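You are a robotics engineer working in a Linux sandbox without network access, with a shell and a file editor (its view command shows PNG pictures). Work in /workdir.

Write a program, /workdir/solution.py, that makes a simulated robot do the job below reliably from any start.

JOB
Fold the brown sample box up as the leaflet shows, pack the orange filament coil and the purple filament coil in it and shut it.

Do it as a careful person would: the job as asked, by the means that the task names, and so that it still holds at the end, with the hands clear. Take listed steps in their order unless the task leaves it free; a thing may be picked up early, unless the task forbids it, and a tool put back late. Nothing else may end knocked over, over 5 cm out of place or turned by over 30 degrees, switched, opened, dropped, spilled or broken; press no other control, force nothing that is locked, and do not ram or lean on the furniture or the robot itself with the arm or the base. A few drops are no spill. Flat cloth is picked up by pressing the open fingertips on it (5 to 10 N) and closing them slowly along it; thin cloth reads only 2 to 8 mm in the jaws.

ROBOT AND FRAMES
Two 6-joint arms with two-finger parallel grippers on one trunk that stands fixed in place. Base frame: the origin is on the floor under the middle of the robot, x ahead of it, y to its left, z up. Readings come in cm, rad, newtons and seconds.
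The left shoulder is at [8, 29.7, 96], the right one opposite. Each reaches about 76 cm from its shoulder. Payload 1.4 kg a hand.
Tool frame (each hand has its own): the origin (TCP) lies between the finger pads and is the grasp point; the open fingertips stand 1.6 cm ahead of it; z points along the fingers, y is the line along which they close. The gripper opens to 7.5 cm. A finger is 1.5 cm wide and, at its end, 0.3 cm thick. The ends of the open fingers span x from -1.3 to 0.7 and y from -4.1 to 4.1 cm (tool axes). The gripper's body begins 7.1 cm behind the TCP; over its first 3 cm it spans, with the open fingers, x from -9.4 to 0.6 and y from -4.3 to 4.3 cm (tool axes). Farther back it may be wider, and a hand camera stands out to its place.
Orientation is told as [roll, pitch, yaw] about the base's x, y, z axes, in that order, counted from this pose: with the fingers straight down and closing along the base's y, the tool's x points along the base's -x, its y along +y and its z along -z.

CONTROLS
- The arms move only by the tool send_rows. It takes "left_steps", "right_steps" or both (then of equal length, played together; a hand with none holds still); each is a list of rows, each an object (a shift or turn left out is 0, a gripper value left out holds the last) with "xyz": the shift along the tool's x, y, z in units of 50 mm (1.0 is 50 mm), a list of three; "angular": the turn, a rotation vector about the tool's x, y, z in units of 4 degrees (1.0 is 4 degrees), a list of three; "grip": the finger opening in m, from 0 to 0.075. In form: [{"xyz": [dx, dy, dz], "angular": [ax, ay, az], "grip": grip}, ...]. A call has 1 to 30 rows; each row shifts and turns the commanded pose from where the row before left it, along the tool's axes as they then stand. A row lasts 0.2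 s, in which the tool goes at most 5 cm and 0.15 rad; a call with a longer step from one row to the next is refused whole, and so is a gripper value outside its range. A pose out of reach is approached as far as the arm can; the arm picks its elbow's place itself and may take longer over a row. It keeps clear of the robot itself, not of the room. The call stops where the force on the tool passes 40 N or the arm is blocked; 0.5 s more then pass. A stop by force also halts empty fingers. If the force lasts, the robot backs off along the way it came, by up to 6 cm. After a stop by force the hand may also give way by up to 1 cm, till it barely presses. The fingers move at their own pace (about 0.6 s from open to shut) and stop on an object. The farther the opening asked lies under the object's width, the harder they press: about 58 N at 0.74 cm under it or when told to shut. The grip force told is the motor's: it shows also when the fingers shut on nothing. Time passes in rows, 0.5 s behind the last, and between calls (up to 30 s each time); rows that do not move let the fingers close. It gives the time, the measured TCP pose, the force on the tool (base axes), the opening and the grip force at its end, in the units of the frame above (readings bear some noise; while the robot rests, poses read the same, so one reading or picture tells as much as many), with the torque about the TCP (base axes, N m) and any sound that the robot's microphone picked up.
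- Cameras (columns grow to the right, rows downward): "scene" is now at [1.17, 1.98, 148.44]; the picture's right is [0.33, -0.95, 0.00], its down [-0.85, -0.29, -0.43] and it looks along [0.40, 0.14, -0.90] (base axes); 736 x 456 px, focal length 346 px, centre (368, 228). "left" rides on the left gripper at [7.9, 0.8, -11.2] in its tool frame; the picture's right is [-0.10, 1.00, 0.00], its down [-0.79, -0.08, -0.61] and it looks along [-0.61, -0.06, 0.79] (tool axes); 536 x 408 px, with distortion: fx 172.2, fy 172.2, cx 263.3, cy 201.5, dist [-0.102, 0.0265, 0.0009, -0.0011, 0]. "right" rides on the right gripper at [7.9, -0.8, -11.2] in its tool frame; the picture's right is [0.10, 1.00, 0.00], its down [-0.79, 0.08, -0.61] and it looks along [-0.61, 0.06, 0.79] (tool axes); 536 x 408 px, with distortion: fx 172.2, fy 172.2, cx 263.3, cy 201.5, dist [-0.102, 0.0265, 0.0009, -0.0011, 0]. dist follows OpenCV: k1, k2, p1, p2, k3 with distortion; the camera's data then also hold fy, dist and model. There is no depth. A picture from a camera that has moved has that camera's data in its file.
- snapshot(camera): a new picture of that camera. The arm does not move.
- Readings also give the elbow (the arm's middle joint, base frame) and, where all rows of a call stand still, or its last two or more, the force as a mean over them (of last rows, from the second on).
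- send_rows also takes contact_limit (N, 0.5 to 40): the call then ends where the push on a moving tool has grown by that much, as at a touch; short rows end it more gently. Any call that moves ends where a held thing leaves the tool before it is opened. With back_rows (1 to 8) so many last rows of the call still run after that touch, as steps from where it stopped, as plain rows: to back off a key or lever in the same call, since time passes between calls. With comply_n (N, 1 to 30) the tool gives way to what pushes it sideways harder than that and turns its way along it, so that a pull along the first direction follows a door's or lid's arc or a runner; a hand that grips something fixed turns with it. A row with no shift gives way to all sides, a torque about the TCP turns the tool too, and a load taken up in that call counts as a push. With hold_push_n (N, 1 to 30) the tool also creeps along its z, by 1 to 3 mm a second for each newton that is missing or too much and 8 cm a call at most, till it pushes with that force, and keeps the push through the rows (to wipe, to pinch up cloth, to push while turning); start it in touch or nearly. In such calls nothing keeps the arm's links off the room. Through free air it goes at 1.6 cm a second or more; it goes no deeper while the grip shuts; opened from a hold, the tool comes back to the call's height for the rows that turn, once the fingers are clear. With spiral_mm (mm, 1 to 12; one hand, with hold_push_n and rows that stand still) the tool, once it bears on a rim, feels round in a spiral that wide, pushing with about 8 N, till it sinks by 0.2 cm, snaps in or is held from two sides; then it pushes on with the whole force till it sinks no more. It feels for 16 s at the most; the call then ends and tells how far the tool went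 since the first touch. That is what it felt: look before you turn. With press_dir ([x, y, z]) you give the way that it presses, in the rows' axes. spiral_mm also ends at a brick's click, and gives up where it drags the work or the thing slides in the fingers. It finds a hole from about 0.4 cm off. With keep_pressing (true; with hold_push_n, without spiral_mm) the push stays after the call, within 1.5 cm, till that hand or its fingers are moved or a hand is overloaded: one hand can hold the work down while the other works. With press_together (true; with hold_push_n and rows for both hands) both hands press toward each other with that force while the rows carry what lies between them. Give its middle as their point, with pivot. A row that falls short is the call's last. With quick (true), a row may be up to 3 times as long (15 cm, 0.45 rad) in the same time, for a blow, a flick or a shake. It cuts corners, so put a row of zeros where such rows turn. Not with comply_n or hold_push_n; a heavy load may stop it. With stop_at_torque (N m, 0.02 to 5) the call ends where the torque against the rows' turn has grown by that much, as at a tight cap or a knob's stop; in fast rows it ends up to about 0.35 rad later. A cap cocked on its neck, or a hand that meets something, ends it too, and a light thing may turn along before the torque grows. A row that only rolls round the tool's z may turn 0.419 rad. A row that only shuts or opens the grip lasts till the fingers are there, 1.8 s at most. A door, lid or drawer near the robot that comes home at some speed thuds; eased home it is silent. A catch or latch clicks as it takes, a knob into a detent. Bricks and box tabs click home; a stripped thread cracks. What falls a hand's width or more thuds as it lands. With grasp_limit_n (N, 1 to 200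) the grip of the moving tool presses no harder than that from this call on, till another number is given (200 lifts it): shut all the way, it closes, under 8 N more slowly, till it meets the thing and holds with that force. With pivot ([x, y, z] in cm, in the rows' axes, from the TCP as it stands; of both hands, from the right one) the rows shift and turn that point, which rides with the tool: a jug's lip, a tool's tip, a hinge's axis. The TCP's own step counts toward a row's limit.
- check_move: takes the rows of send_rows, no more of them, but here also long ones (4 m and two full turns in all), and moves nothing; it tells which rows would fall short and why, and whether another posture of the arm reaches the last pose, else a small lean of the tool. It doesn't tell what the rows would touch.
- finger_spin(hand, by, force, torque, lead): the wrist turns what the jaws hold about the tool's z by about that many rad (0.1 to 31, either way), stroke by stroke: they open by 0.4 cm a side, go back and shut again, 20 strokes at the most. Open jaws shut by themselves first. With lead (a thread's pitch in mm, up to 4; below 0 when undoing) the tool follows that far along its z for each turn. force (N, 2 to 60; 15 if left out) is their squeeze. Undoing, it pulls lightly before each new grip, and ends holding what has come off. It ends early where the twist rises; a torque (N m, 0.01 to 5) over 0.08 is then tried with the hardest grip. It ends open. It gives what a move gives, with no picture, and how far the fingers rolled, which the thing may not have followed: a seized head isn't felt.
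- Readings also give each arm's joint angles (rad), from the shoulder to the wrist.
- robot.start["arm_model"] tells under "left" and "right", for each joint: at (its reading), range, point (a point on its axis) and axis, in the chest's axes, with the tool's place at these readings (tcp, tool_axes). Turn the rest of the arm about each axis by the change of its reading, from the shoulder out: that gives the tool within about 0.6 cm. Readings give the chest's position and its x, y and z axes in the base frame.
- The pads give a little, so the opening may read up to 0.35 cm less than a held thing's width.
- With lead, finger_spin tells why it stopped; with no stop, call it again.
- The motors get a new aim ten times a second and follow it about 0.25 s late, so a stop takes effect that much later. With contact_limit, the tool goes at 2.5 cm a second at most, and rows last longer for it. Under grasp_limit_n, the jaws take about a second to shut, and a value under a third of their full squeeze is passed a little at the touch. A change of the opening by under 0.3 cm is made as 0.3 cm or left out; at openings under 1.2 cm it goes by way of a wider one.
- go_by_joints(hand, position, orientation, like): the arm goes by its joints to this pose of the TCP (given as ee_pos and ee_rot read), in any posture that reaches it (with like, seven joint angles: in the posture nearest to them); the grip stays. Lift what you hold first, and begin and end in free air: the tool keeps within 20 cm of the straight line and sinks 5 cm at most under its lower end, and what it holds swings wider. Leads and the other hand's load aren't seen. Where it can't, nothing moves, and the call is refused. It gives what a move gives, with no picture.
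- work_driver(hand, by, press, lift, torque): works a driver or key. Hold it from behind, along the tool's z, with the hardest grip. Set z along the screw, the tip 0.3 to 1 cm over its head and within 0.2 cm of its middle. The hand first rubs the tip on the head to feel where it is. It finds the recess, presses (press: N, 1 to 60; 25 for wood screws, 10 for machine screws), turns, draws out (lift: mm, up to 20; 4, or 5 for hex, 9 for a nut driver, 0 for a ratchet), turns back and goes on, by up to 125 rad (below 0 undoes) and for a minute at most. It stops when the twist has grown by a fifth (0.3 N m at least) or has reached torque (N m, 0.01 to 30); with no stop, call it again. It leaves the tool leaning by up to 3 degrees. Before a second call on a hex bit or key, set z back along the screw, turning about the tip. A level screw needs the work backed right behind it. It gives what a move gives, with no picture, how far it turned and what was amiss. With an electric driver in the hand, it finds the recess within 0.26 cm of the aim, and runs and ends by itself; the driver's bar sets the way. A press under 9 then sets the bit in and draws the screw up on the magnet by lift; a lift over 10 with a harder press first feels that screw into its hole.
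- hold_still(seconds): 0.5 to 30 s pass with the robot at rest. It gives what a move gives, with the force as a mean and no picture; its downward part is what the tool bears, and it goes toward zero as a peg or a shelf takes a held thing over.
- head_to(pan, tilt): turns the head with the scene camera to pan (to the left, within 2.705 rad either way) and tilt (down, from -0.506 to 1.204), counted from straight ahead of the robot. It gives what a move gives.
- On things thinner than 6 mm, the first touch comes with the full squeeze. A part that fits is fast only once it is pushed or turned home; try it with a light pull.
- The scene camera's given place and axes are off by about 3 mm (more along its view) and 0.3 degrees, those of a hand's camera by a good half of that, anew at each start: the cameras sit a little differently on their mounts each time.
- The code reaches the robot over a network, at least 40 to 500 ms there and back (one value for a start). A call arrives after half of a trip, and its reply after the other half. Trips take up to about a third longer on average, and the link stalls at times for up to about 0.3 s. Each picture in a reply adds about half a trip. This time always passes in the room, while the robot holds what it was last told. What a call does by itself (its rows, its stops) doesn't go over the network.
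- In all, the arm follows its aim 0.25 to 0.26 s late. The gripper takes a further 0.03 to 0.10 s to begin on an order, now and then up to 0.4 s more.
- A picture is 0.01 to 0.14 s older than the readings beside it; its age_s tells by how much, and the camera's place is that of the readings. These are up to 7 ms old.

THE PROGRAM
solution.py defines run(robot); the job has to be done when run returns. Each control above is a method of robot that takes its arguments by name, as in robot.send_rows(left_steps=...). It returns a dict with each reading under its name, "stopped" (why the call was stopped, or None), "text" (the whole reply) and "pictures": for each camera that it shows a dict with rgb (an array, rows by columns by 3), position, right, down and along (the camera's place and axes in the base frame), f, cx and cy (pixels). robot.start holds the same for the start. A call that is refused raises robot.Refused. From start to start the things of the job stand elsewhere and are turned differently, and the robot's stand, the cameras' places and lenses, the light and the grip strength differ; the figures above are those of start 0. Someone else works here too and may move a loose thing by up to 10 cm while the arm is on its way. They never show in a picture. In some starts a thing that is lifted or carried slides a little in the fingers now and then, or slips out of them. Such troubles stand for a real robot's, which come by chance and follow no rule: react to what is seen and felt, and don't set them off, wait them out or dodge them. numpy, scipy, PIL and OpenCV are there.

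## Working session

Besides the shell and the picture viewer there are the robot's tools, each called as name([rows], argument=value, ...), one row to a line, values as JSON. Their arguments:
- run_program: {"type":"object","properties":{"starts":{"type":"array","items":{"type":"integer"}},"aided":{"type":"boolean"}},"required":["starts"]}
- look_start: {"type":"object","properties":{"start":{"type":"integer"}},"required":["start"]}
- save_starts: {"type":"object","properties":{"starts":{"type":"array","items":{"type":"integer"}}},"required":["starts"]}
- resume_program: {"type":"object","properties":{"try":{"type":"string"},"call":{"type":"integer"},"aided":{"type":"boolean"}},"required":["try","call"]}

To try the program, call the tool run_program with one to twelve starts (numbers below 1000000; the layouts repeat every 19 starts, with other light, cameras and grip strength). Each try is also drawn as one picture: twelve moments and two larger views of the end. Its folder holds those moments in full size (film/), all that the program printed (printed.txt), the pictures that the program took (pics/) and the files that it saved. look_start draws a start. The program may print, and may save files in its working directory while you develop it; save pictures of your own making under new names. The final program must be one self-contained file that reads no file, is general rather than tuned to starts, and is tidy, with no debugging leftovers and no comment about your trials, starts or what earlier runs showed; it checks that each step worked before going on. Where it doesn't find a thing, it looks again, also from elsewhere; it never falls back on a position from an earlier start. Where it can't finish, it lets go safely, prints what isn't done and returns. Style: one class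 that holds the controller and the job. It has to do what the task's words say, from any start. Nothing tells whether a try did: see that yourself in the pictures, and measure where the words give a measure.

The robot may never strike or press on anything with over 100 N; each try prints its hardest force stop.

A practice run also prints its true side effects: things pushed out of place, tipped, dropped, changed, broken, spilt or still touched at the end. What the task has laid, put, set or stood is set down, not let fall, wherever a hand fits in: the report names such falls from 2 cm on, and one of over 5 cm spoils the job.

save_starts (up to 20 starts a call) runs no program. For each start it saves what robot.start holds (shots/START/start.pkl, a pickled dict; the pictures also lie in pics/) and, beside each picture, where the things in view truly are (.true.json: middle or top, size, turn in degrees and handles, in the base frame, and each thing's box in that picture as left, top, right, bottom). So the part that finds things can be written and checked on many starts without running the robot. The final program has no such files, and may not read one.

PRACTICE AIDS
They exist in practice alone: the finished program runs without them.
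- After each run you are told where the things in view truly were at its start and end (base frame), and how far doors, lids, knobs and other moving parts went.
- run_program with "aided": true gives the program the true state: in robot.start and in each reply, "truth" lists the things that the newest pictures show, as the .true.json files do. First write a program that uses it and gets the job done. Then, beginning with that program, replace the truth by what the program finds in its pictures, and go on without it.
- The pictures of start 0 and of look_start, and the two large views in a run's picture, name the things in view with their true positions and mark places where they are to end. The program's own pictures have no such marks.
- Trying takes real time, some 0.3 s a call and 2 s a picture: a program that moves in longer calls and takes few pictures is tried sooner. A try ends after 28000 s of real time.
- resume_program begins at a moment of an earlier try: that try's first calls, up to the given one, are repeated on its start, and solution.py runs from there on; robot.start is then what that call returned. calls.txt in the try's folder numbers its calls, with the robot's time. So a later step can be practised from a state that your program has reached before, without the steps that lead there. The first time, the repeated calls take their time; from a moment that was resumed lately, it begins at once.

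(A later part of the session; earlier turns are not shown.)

run_program(starts=[12,31,16,35], aided=true)

```text
start 12: the program ran to its end; ended at 78 s after 34 calls; force stops 0; side effects: none; picture: runs/054_start12/film.png
truly, at the start (base frame, cm): brown sample box middle [36.4, 14.1, 74.2], turned -5.0 degrees; orange filament coil middle [32.3, -21.4, 74.8], turned 78.0 degrees; brown sample box inside top [36.4, 14.3, 74.3], turned -5.0 degrees; purple filament coil middle [61.8, -16.3, 74.8], turned -154.0 degrees; brown sample box left side middle [25.9, 15.0, 74.2], turned to -0.0 degrees (shut 90.0, open 0.0); brown sample box left front ear middle [25.0, 4.3, 74.2], turned to 0.0 degrees (shut 90.0, open 0.0); brown sample box front wall middle [35.5, 3.1, 74.2], turned to 0.0 degrees (shut 90.0, open 0.0); brown sample box wall top middle [35.2, -0.1, 74.2], turned to -0.0 degrees (shut 90.0, open 0.0); brown sample box inner wall middle [35.0, -3.3, 74.2], turned to -0.0 degrees (shut 90.0, open 0.0); brown sample box left back ear middle [26.8, 25.7, 74.2], turned to -0.0 degrees (shut 90.0, open 0.0); brown sample box back wall middle [37.3, 25.2, 74.2], turned to -0.1 degrees (shut 90.0, open 0.0); brown sample box right side middle [46.9, 13.3, 74.2], turned to -0.0 degrees (shut 90.0, open 0.0); brown sample box right front ear middle [46.0, 2.5, 74.2], turned to 0.0 degrees (shut 90.0, open 0.0); brown sample box right back ear middle [47.8, 24.0, 74.2], turned to -0.0 degrees (shut 90.0, open 0.0); brown sample box lid middle [38.2, 35.7, 74.2], turned to 0.0 degrees (shut 90.0, open 0.0); brown sample box left lid wing middle [28.8, 36.8, 74.2], turned to -0.0 degrees (shut 90.0, open 0.0)
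truly, at the end (base frame, cm): brown sample box middle [37.3, 15.8, 74.2], turned -4.0 degrees; orange filament coil middle [32.3, -21.4, 74.8], turned 78.0 degrees; brown sample box inside top [37.3, 16.0, 74.3], turned -4.0 degrees; purple filament coil middle [61.8, -16.3, 74.8], turned -154.0 degrees; brown sample box inner wall middle [36.3, 1.9, 77.6], turned to 32.2 degrees (shut 90.0, open 0.0); brown sample box wall top middle [36.3, 1.7, 74.5], turned to 64.4 degrees (shut 90.0, open 0.0); brown sample box front wall middle [36.5, 4.8, 74.2], turned to -0.0 degrees (shut 90.0, open 0.0); brown sample box left front ear middle [26.0, 5.8, 74.2], turned to 0.1 degrees (shut 90.0, open 0.0); brown sample box right front ear middle [47.0, 4.3, 74.2], turned to 0.1 degrees (shut 90.0, open 0.0); brown sample box left side middle [26.7, 16.5, 74.2], turned to 0.1 degrees (shut 90.0, open 0.0); brown sample box right side middle [47.8, 15.1, 74.2], turned to 0.3 degrees (shut 90.0, open 0.0); brown sample box back wall middle [38.0, 26.9, 74.1], turned to 0.0 degrees (shut 90.0, open 0.0); brown sample box left back ear middle [27.5, 27.3, 74.2], turned to 0.3 degrees (shut 90.0, open 0.0); brown sample box right back ear middle [48.5, 25.8, 74.2], turned to 0.2 degrees (shut 90.0, open 0.0); brown sample box lid middle [38.8, 37.4, 74.1], turned to 0.0 degrees (shut 90.0, open 0.0); brown sample box left lid wing middle [29.4, 38.4, 74.2], turned to 0.1 degrees (shut 90.0, open 0.0)
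truly, parts that move: brown sample box left side turns from 90 (shut) to 0 (open) degrees: -0 at the start, -0 to 0.1 on the way, 0.1 at the end; brown sample box left front ear turns from 90 (shut) to 0 (open) degrees: 0 at the start, 0 to 0.1 on the way, 0.1 at the end; brown sample box front wall turns from 90 (shut) to 0 (open) degrees: 0 at the start, -0.2 to 0.8 on the way, -0 at the end; brown sample box wall top turns from 90 (shut) to 0 (open) degrees: -0 at the start, -0.7 to 117.3 on the way, 64.4 at the end; brown sample box inner wall turns from 90 (shut) to 0 (open) degrees: -0 at the start, -0 to 80.8 on the way, 32.2 at the end; brown sample box left back ear turns from 90 (shut) to 0 (open) degrees: -0 at the start, -0 to 0.3 on the way, 0.3 at the end; brown sample box back wall turns from 90 (shut) to 0 (open) degrees: -0.1 at the start, -0.1 to -0 on the way, 0 at the end; brown sample box right side turns from 90 (shut) to 0 (open) degrees: -0 at the start, -0 to 0.3 on the way, 0.3 at the end

start 31: the program ran to its end; ended at 44 s after 20 calls; force stops 1, the hardest at 40 N; side effects: sample box inner is still touched; picture: runs/054_start31/film.png
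truly, at the start (base frame, cm): brown sample box middle [36.4, 14.1, 74.2], turned -5.0 degrees; orange filament coil middle [32.3, -21.4, 74.8], turned 78.0 degrees; brown sample box inside top [36.4, 14.3, 74.3], turned -5.0 degrees; purple filament coil middle [61.8, -16.3, 74.8], turned -154.0 degrees; brown sample box left side middle [25.9, 15.0, 74.2], turned to -0.0 degrees (shut 90.0, open 0.0); brown sample box left front ear middle [25.0, 4.3, 74.2], turned to 0.0 degrees (shut 90.0, open 0.0); brown sample box front wall middle [35.5, 3.1, 74.2], turned to 0.0 degrees (shut 90.0, open 0.0); brown sample box left back ear middle [26.8, 25.7, 74.2], turned to -0.0 degrees (shut 90.0, open 0.0); brown sample box back wall middle [37.3, 25.2, 74.2], turned to -0.1 degrees (shut 90.0, open 0.0); brown sample box wall top middle [35.2, -0.1, 74.2], turned to -0.0 degrees (shut 90.0, open 0.0); brown sample box right side middle [46.9, 13.3, 74.2], turned to -0.0 degrees (shut 90.0, open 0.0); brown sample box inner wall middle [35.0, -3.3, 74.2], turned to -0.0 degrees (shut 90.0, open 0.0); brown sample box right front ear middle [46.0, 2.5, 74.2], turned to 0.0 degrees (shut 90.0, open 0.0); brown sample box right back ear middle [47.8, 24.0, 74.2], turned to -0.0 degrees (shut 90.0, open 0.0); brown sample box lid middle [38.2, 35.7, 74.2], turned to 0.0 degrees (shut 90.0, open 0.0); brown sample box left lid wing middle [28.8, 36.8, 74.2], turned to -0.0 degrees (shut 90.0, open 0.0)
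truly, at the end (base frame, cm): brown sample box middle [36.5, 14.2, 74.2], turned -4.0 degrees; orange filament coil middle [32.3, -21.4, 74.8], turned 78.0 degrees; brown sample box inside top [36.5, 14.4, 74.3], turned -4.0 degrees; purple filament coil middle [61.8, -16.3, 74.8], turned -154.0 degrees; brown sample box inner wall middle [35.4, -2.3, 76.3], turned to 45.4 degrees (shut 90.0, open 0.0); brown sample box wall top middle [35.5, -0.1, 74.2], turned to 2.8 degrees (shut 90.0, open 0.0); brown sample box front wall middle [35.7, 3.1, 74.1], turned to -0.0 degrees (shut 90.0, open 0.0); brown sample box left front ear middle [25.2, 4.2, 74.2], turned to 0.1 degrees (shut 90.0, open 0.0); brown sample box right front ear middle [46.3, 2.7, 74.2], turned to 0.1 degrees (shut 90.0, open 0.0); brown sample box left side middle [26.0, 14.9, 74.2], turned to 0.1 degrees (shut 90.0, open 0.0); brown sample box right side middle [47.0, 13.5, 74.2], turned to 0.1 degrees (shut 90.0, open 0.0); brown sample box back wall middle [37.2, 25.2, 74.2], turned to -0.0 degrees (shut 90.0, open 0.0); brown sample box left back ear middle [26.7, 25.6, 74.2], turned to 0.1 degrees (shut 90.0, open 0.0); brown sample box right back ear middle [47.8, 24.2, 74.2], turned to 0.1 degrees (shut 90.0, open 0.0); brown sample box lid middle [38.0, 35.8, 74.2], turned to 0.0 degrees (shut 90.0, open 0.0); brown sample box left lid wing middle [28.6, 36.7, 74.2], turned to 0.1 degrees (shut 90.0, open 0.0)
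truly, parts that move: brown sample box left side turns from 90 (shut) to 0 (open) degrees: -0 at the start, -0 to 0.1 on the way, 0.1 at the end; brown sample box left front ear turns from 90 (shut) to 0 (open) degrees: 0 at the start, 0 to 0.1 on the way, 0.1 at the end; brown sample box front wall turns from 90 (shut) to 0 (open) degrees: 0 at the start, -0.2 to 0 on the way, -0 at the end; brown sample box left back ear turns from 90 (shut) to 0 (open) degrees: -0 at the start, -0 to 0.1 on the way, 0.1 at the end; brown sample box back wall turns from 90 (shut) to 0 (open) degrees: -0.1 at the start, -0.1 to 0.1 on the way, -0 at the end; brown sample box wall top turns from 90 (shut) to 0 (open) degrees: -0 at the start, -0.5 to 3.7 on the way, 2.8 at the end; brown sample box right side turns from 90 (shut) to 0 (open) degrees: -0 at the start, -0 to 0.1 on the way, 0.1 at the end; brown sample box inner wall turns from 90 (shut) to 0 (open) degrees: -0 at the start, -0 to 62.3 on the way, 45.4 at the end
EXCEPTION

start 16: the program ran to its end; ended at 80 s after 34 calls; force stops 0; side effects: none; picture: runs/054_start16/film.png
truly, at the start (base frame, cm): brown sample box middle [38.9, 18.0, 74.1], turned 15.0 degrees; orange filament coil middle [33.9, -20.4, 74.8], turned -92.0 degrees; brown sample box inside top [38.9, 18.2, 74.3], turned 15.0 degrees; purple filament coil middle [50.0, -16.6, 74.8], turned 62.0 degrees; brown sample box left side middle [28.7, 15.3, 74.1], turned to -0.0 degrees (shut 90.0, open 0.0); brown sample box left front ear middle [31.5, 4.9, 74.1], turned to -0.0 degrees (shut 90.0, open 0.0); brown sample box left back ear middle [26.0, 25.7, 74.1], turned to 0.0 degrees (shut 90.0, open 0.0); brown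 sample box front wall middle [41.7, 7.3, 74.1], turned to -0.0 degrees (shut 90.0, open 0.0); brown sample box back wall middle [36.1, 28.7, 74.1], turned to -0.0 degrees (shut 90.0, open 0.0); brown sample box wall top middle [42.6, 4.2, 74.1], turned to -0.0 degrees (shut 90.0, open 0.0); brown sample box inner wall middle [43.4, 1.1, 74.1], turned to -0.0 degrees (shut 90.0, open 0.0); brown sample box right side middle [49.1, 20.7, 74.1], turned to -0.0 degrees (shut 90.0, open 0.0); brown sample box right front ear middle [51.9, 10.3, 74.1], turned to -0.0 degrees (shut 90.0, open 0.0); brown sample box right back ear middle [46.4, 31.1, 74.1], turned to 0.0 degrees (shut 90.0, open 0.0); brown sample box left lid wing middle [24.2, 36.9, 74.1], turned to 0.0 degrees (shut 90.0, open 0.0); brown sample box lid middle [33.4, 38.9, 74.1], turned to -0.0 degrees (shut 90.0, open 0.0)
truly, at the end (base frame, cm): brown sample box middle [38.7, 21.8, 74.2], turned 14.0 degrees; orange filament coil middle [33.9, -20.4, 74.8], turned -92.0 degrees; brown sample box inside top [38.6, 21.9, 74.3], turned 14.0 degrees; purple filament coil middle [50.0, -16.6, 74.8], turned 62.0 degrees; brown sample box inner wall middle [42.2, 8.1, 77.6], turned to 38.0 degrees (shut 90.0, open 0.0); brown sample box wall top middle [42.2, 8.0, 74.4], turned to 57.4 degrees (shut 90.0, open 0.0); brown sample box front wall middle [41.4, 11.0, 74.2], turned to -0.0 degrees (shut 90.0, open 0.0); brown sample box left front ear middle [31.1, 8.7, 74.2], turned to 0.1 degrees (shut 90.0, open 0.0); brown sample box right front ear middle [51.6, 14.0, 74.2], turned to 0.1 degrees (shut 90.0, open 0.0); brown sample box left side middle [28.4, 19.1, 74.2], turned to 0.1 degrees (shut 90.0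, open 0.0); brown sample box right side middle [48.9, 24.4, 74.2], turned to 0.3 degrees (shut 90.0, open 0.0); brown sample box back wall middle [35.9, 32.5, 74.2], turned to -0.0 degrees (shut 90.0, open 0.0); brown sample box left back ear middle [25.8, 29.6, 74.2], turned to 0.3 degrees (shut 90.0, open 0.0); brown sample box right back ear middle [46.2, 34.8, 74.2], turned to 0.2 degrees (shut 90.0, open 0.0); brown sample box lid middle [33.3, 42.7, 74.1], turned to 0.0 degrees (shut 90.0, open 0.0); brown sample box left lid wing middle [24.1, 40.7, 74.2], turned to 0.0 degrees (shut 90.0, open 0.0)
truly, parts that move: brown sample box left side turns from 90 (shut) to 0 (open) degrees: -0 at the start, -0 to 0.1 on the way, 0.1 at the end; brown sample box left front ear turns from 90 (shut) to 0 (open) degrees: -0 at the start, -0 to 0.1 on the way, 0.1 at the end; brown sample box left back ear turns from 90 (shut) to 0 (open) degrees: 0 at the start, 0 to 0.3 on the way, 0.3 at the end; brown sample box front wall turns from 90 (shut) to 0 (open) degrees: -0 at the start, -0.2 to 0.7 on the way, -0 at the end; brown sample box back wall turns from 90 (shut) to 0 (open) degrees: -0 at the start, -0 to -0 on the way, -0 at the end; brown sample box wall top turns from 90 (shut) to 0 (open) degrees: -0 at the start, -0.4 to 107.6 on the way, 57.4 at the end; brown sample box inner wall turns from 90 (shut) to 0 (open) degrees: -0 at the start, -0 to 101.4 on the way, 38 at the end; brown sample box right side turns from 90 (shut) to 0 (open) degrees: -0 at the start, -0 to 0.3 on the way, 0.3 at the end

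start 35: the program ran to its end; ended at 79 s after 36 calls; force stops 0; side effects: none; picture: runs/054_start35/film.png
truly, at the start (base frame, cm): brown sample box middle [38.9, 18.0, 74.1], turned 15.0 degrees; orange filament coil middle [33.9, -20.4, 74.8], turned -92.0 degrees; brown sample box inside top [38.9, 18.2, 74.3], turned 15.0 degrees; purple filament coil middle [50.0, -16.6, 74.8], turned 62.0 degrees; brown sample box left side middle [28.7, 15.3, 74.1], turned to -0.0 degrees (shut 90.0, open 0.0); brown sample box back wall middle [36.1, 28.7, 74.1], turned to -0.0 degrees (shut 90.0, open 0.0); brown sample box left back ear middle [26.0, 25.7, 74.1], turned to 0.0 degrees (shut 90.0, open 0.0); brown sample box right side middle [49.1, 20.7, 74.1], turned to -0.0 degrees (shut 90.0, open 0.0); brown sample box front wall middle [41.7, 7.3, 74.1], turned to -0.0 degrees (shut 90.0, open 0.0); brown sample box left front ear middle [31.5, 4.9, 74.1], turned to -0.0 degrees (shut 90.0, open 0.0); brown sample box right back ear middle [46.4, 31.1, 74.1], turned to 0.0 degrees (shut 90.0, open 0.0); brown sample box lid middle [33.4, 38.9, 74.1], turned to -0.0 degrees (shut 90.0, open 0.0); brown sample box left lid wing middle [24.2, 36.9, 74.1], turned to 0.0 degrees (shut 90.0, open 0.0); brown sample box wall top middle [42.6, 4.2, 74.1], turned to -0.0 degrees (shut 90.0, open 0.0); brown sample box right front ear middle [51.9, 10.3, 74.1], turned to -0.0 degrees (shut 90.0, open 0.0); brown sample box inner wall middle [43.4, 1.1, 74.1], turned to -0.0 degrees (shut 90.0, open 0.0)
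truly, at the end (base frame, cm): brown sample box middle [37.5, 26.2, 74.2], turned 14.0 degrees; orange filament coil middle [33.9, -20.4, 74.8], turned -92.0 degrees; brown sample box inside top [37.5, 26.3, 74.3], turned 14.0 degrees; purple filament coil middle [50.0, -16.6, 74.8], turned 62.0 degrees; brown sample box inner wall middle [41.8, 9.2, 74.7], turned to 13.7 degrees (shut 90.0, open 0.0); brown sample box wall top middle [41.1, 12.3, 74.2], turned to -1.5 degrees (shut 90.0, open 0.0); brown sample box front wall middle [40.3, 15.4, 74.2], turned to -0.9 degrees (shut 90.0, open 0.0); brown sample box left front ear middle [30.0, 13.1, 74.3], turned to 0.1 degrees (shut 90.0, open 0.0); brown sample box right front ear middle [50.4, 18.3, 74.3], turned to 0.1 degrees (shut 90.0, open 0.0); brown sample box left side middle [27.3, 23.5, 74.2], turned to 0.1 degrees (shut 90.0, open 0.0); brown sample box right side middle [47.7, 28.8, 74.2], turned to 0.2 degrees (shut 90.0, open 0.0); brown sample box back wall middle [34.8, 36.9, 74.1], turned to 0.3 degrees (shut 90.0, open 0.0); brown sample box left back ear middle [24.6, 34.0, 74.2], turned to 0.3 degrees (shut 90.0, open 0.0); brown sample box right back ear middle [45.1, 39.2, 74.2], turned to 0.3 degrees (shut 90.0, open 0.0); brown sample box lid middle [32.1, 47.1, 74.1], turned to -0.0 degrees (shut 90.0, open 0.0); leaflet middle [71.5, 34.3, 87.3], turned -94.0 degrees
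truly, parts that move: brown sample box left side turns from 90 (shut) to 0 (open) degrees: -0 at the start, -0 to 0.1 on the way, 0.1 at the end; brown sample box back wall turns from 90 (shut) to 0 (open) degrees: -0 at the start, -0 to 0.3 on the way, 0.3 at the end; brown sample box left back ear turns from 90 (shut) to 0 (open) degrees: 0 at the start, 0 to 0.3 on the way, 0.3 at the end; brown sample box right side turns from 90 (shut) to 0 (open) degrees: -0 at the start, -0 to 0.3 on the way, 0.2 at the end; brown sample box front wall turns from 90 (shut) to 0 (open) degrees: -0 at the start, -1.9 to 0.7 on the way, -0.9 at the end; brown sample box left front ear turns from 90 (shut) to 0 (open) degrees: -0 at the start, -0 to 0.1 on the way, 0.1 at the end; brown sample box right back ear turns from 90 (shut) to 0 (open) degrees: 0 at the start, 0 to 0.3 on the way, 0.3 at the end; brown sample box lid turns from 90 (shut) to 0 (open) degrees: -0 at the start, -0.1 to 0.3 on the way, -0 at the end
```

```bash
cd /workdir; for s in 12 31 16 35; do echo == $s; python3 tr.py 054_start$s 20 300 ts | cut -c1-150 | head -24; done
```

```text
== 12
#20 L(-2.0,-14.4,3.4) d(0.4,-0.3,0.3) F(4,-6,5) g0.2 top=8 inner=81
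#21 L(-2.0,-13.2,6.0) d(-0.5,0.1,-0.7) F(0,0,-4) g7.5 top=0 inner=40 box(36.9,15.4,-3.8)
READY 22
#23 L(-2.0,-13.6,0.2) d(0.4,-0.1,-0.1) F(-3,3,19) g2.2 top=8 inner=76
#24 L(-2.0,-13.3,0.6) d(0.4,0.3,-0.1) F(0,-5,17) g1.3 top=88 inner=37
#25 L(-2.0,-14.0,0.2) d(0.4,-0.2,-0.1) F(-4,3,19) g2.6 top=42 inner=41
#26 L(-2.0,-13.9,0.3) d(0.5,0,0) F(1,-3,18) g0.3 top=74 inner=19
#27 L(-2.0,-13.9,0.4) d(0.4,0.4,-0.2) F(-1,1,21) g0.3 top=109 inner=42
#28 L(-2.0,-14.0,0.3) d(0.2,0,0.2) F(-4,2,11) g0.3 top=77 inner=32
#29 L(-2.0,-14.0,0.2) d(0.5,-0.7,-0.1) F(-4,2,20) g2.6 top=58
#30 L(-2.0,-13.9,0.3) d(0.6,0.2,-0.1) F(2,-3,18) g0.7 top=69 inner=27
#31 L(-2.0,-13.9,0.4) d(0.3,0.5,-0.2) F(0,3,23) g0.3 top=117 inner=33
#32 L(-2.0,-14.0,0.3) d(0.4,0,0.2) F(-2,2,10) g0.3 top=79 inner=29
#33 L(-2.0,-14.4,8.0) d(-0.3,0.2,-0.1) F(1,0,-3) g4.1 top=64 inner=32 box(37.3,15.8,-3.8)
== 31
#20 L(-1.9,-17.3,2.4) d(0,0,0) F(3,-3,3) g2.1 top=3 inner=45
Traceback (most recent call last):
File "solution.py", line 1092, in run
try: experiment(d)
File "solution.py", line 1181, in experiment
r=d.clamp('inner')
File "solution.py", line 683, in clamp
self.move(left=path)
~~~~~~~~~^^^^^^^^^^^
File "solution.py", line 456, in move
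self.play({hand: self.plan(hand, points, step) for hand, points in zip(HANDS, (left, right)) if points}, **options)
~~~~~~~~~^^^^^^^^^^^^^^^^^^^^^^^^^^^^^^^^^^^^^^^^^^^^^^^^^^^^^^^^^^^^^^^^^^^^^^^^^^^^^^^^^^^^^^^^^^^^^^^^^^^^^^^^^^
File "solution.py", line 1043, in play
if ok: raise ok
File "solution.py", line 1036, in play
try: BoxPacker.play(s,plans,**kw); ok=None
File "solution.py", line 445, in play
raise Halted(stopped or "out of reach")
<run_path>.Halted: stopped in row 11 (left hand): the force on the tool passed its limit at 40 N (the readings are from after the stop); the commanded

== 16
#20 L(-2.0,-14.4,3.4) d(0.4,-0.4,0.4) F(5,-6,6) g0.2 top=8 inner=82
#21 L(-2.0,-13.2,6.0) d(-0.5,0.5,-0.7) F(0,-1,-3) g7.5 top=0 inner=39 box(38.6,20.9,14.3)
READY 22
#23 L(-2.0,-13.6,0.2) d(0.4,-1.0,-0.2) F(-2,2,17) g2.0 top=7 inner=66 box(38.6,21.5,14.5)
#24 L(-2.0,-13.2,0.6) d(0.3,-0.2,-0.3) F(1,-6,15) g1.0 top=11 inner=101
#25 L(-2.0,-14.0,0.2) d(0.4,-0.3,-0.3) F(-2,2,18) g2.6 top=4 inner=61 box(38.5,22.1,14.5)
#26 L(-2.0,-13.9,0.3) d(0.6,0.3,-0.2) F(3,-3,17) g0.4 top=14 inner=75
#27 L(-2.0,-13.9,0.4) d(0.2,0.9,-0.2) F(0,5,22) g0.3 top=72 inner=80
#28 L(-2.0,-14.0,0.3) d(0.3,-0.1,0.1) F(-1,2,9) g0.2 top=38 inner=70 box(38.7,21.5,14.5)
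#29 L(-2.0,-14.0,0.2) d(0.5,-0.7,-0.2) F(-1,2,19) g2.6 inner=50
#30 L(-2.0,-13.9,0.3) d(0.6,0.3,-0.2) F(2,-3,17) g0.3 top=68 inner=21
#31 L(-2.0,-13.9,0.4) d(0.2,0.7,-0.4) F(1,2,21) g0.3 top=108 inner=44
#32 L(-2.0,-14.0,0.3) d(0.3,0.4,0) F(-2,3,10) g0.3 top=77 inner=31
#33 L(-2.0,-14.4,8.0) d(-0.4,0.3,0) F(-2,2,-2) g4.1 top=57 inner=38
== 35
#21 L(-2.0,-11.5,9.0) d(-0.1,0.3,0.2) F(4,-5,1) g7.5
#22 L(-2.0,-14.4,3.4) d(0.5,-0.4,0.6) F(4,-6,6) g0.4 top=8 inner=75 box(38.6,19.7,15.2)
#23 L(-2.0,-13.2,6.0) d(-0.5,0.4,-0.7) F(1,0,-4) g7.5 top=0 inner=35 box(38.0,22.1,14.9)
READY 24
#25 L(-2.0,-13.6,0.2) d(0.2,-1.6,-0.4) F(0,0,17) g2.0 inner=0
#26 L(-2.0,-13.2,0.6) d(0,-0.5,-0.5) F(0,-8,13) g0.9 inner=14
#27 L(-2.0,-14.0,0.2) d(0.3,-0.5,-0.3) F(-2,6,18) g2.5 inner=0 box(38.0,23.2,14.6)
#28 L(-2.0,-13.9,0.3) d(0.5,-0.8,-0.4) F(1,-4,15) g0.0 top=-3 inner=3
#29 L(-2.0,-13.9,0.4) d(0.2,-0.1,-0.7) F(1,-4,16) g0.0  box(38.0,23.7,14.5)
#30 L(-2.0,-14.0,0.3) d(0.2,-0.2,-0.4) F(-2,1,7) g0.0
#31 L(-2.0,-14.0,0.2) d(0.4,-1.2,-0.3) F(-2,4,17) g2.6  box(37.9,24.3,14.5)
#32 L(-2.0,-13.9,0.3) d(0.7,-1.4,-0.3) F(2,-5,16) g0.0  box(37.8,24.6,14.8) tilt1
#33 L(-2.0,-13.9,0.4) d(0.3,0,-0.7) F(1,-4,16) g0.0  box(37.7,25.4,14.6) tilt1
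#34 L(-2.0,-14.0,0.3) d(0.3,-0.2,-0.3) F(-2,1,7) g0.0  box(37.7,25.4,14.7) tilt1
#35 L(-2.0,-14.4,8.0) d(0.1,0,-0.1) F(-1,1,-2) g3.9 top=0 inner=14 box(37.5,26.2,14.3)
#36 see l 0.40 err(1.5,-6.1,0.6) top:54/0 inner:36/14
```

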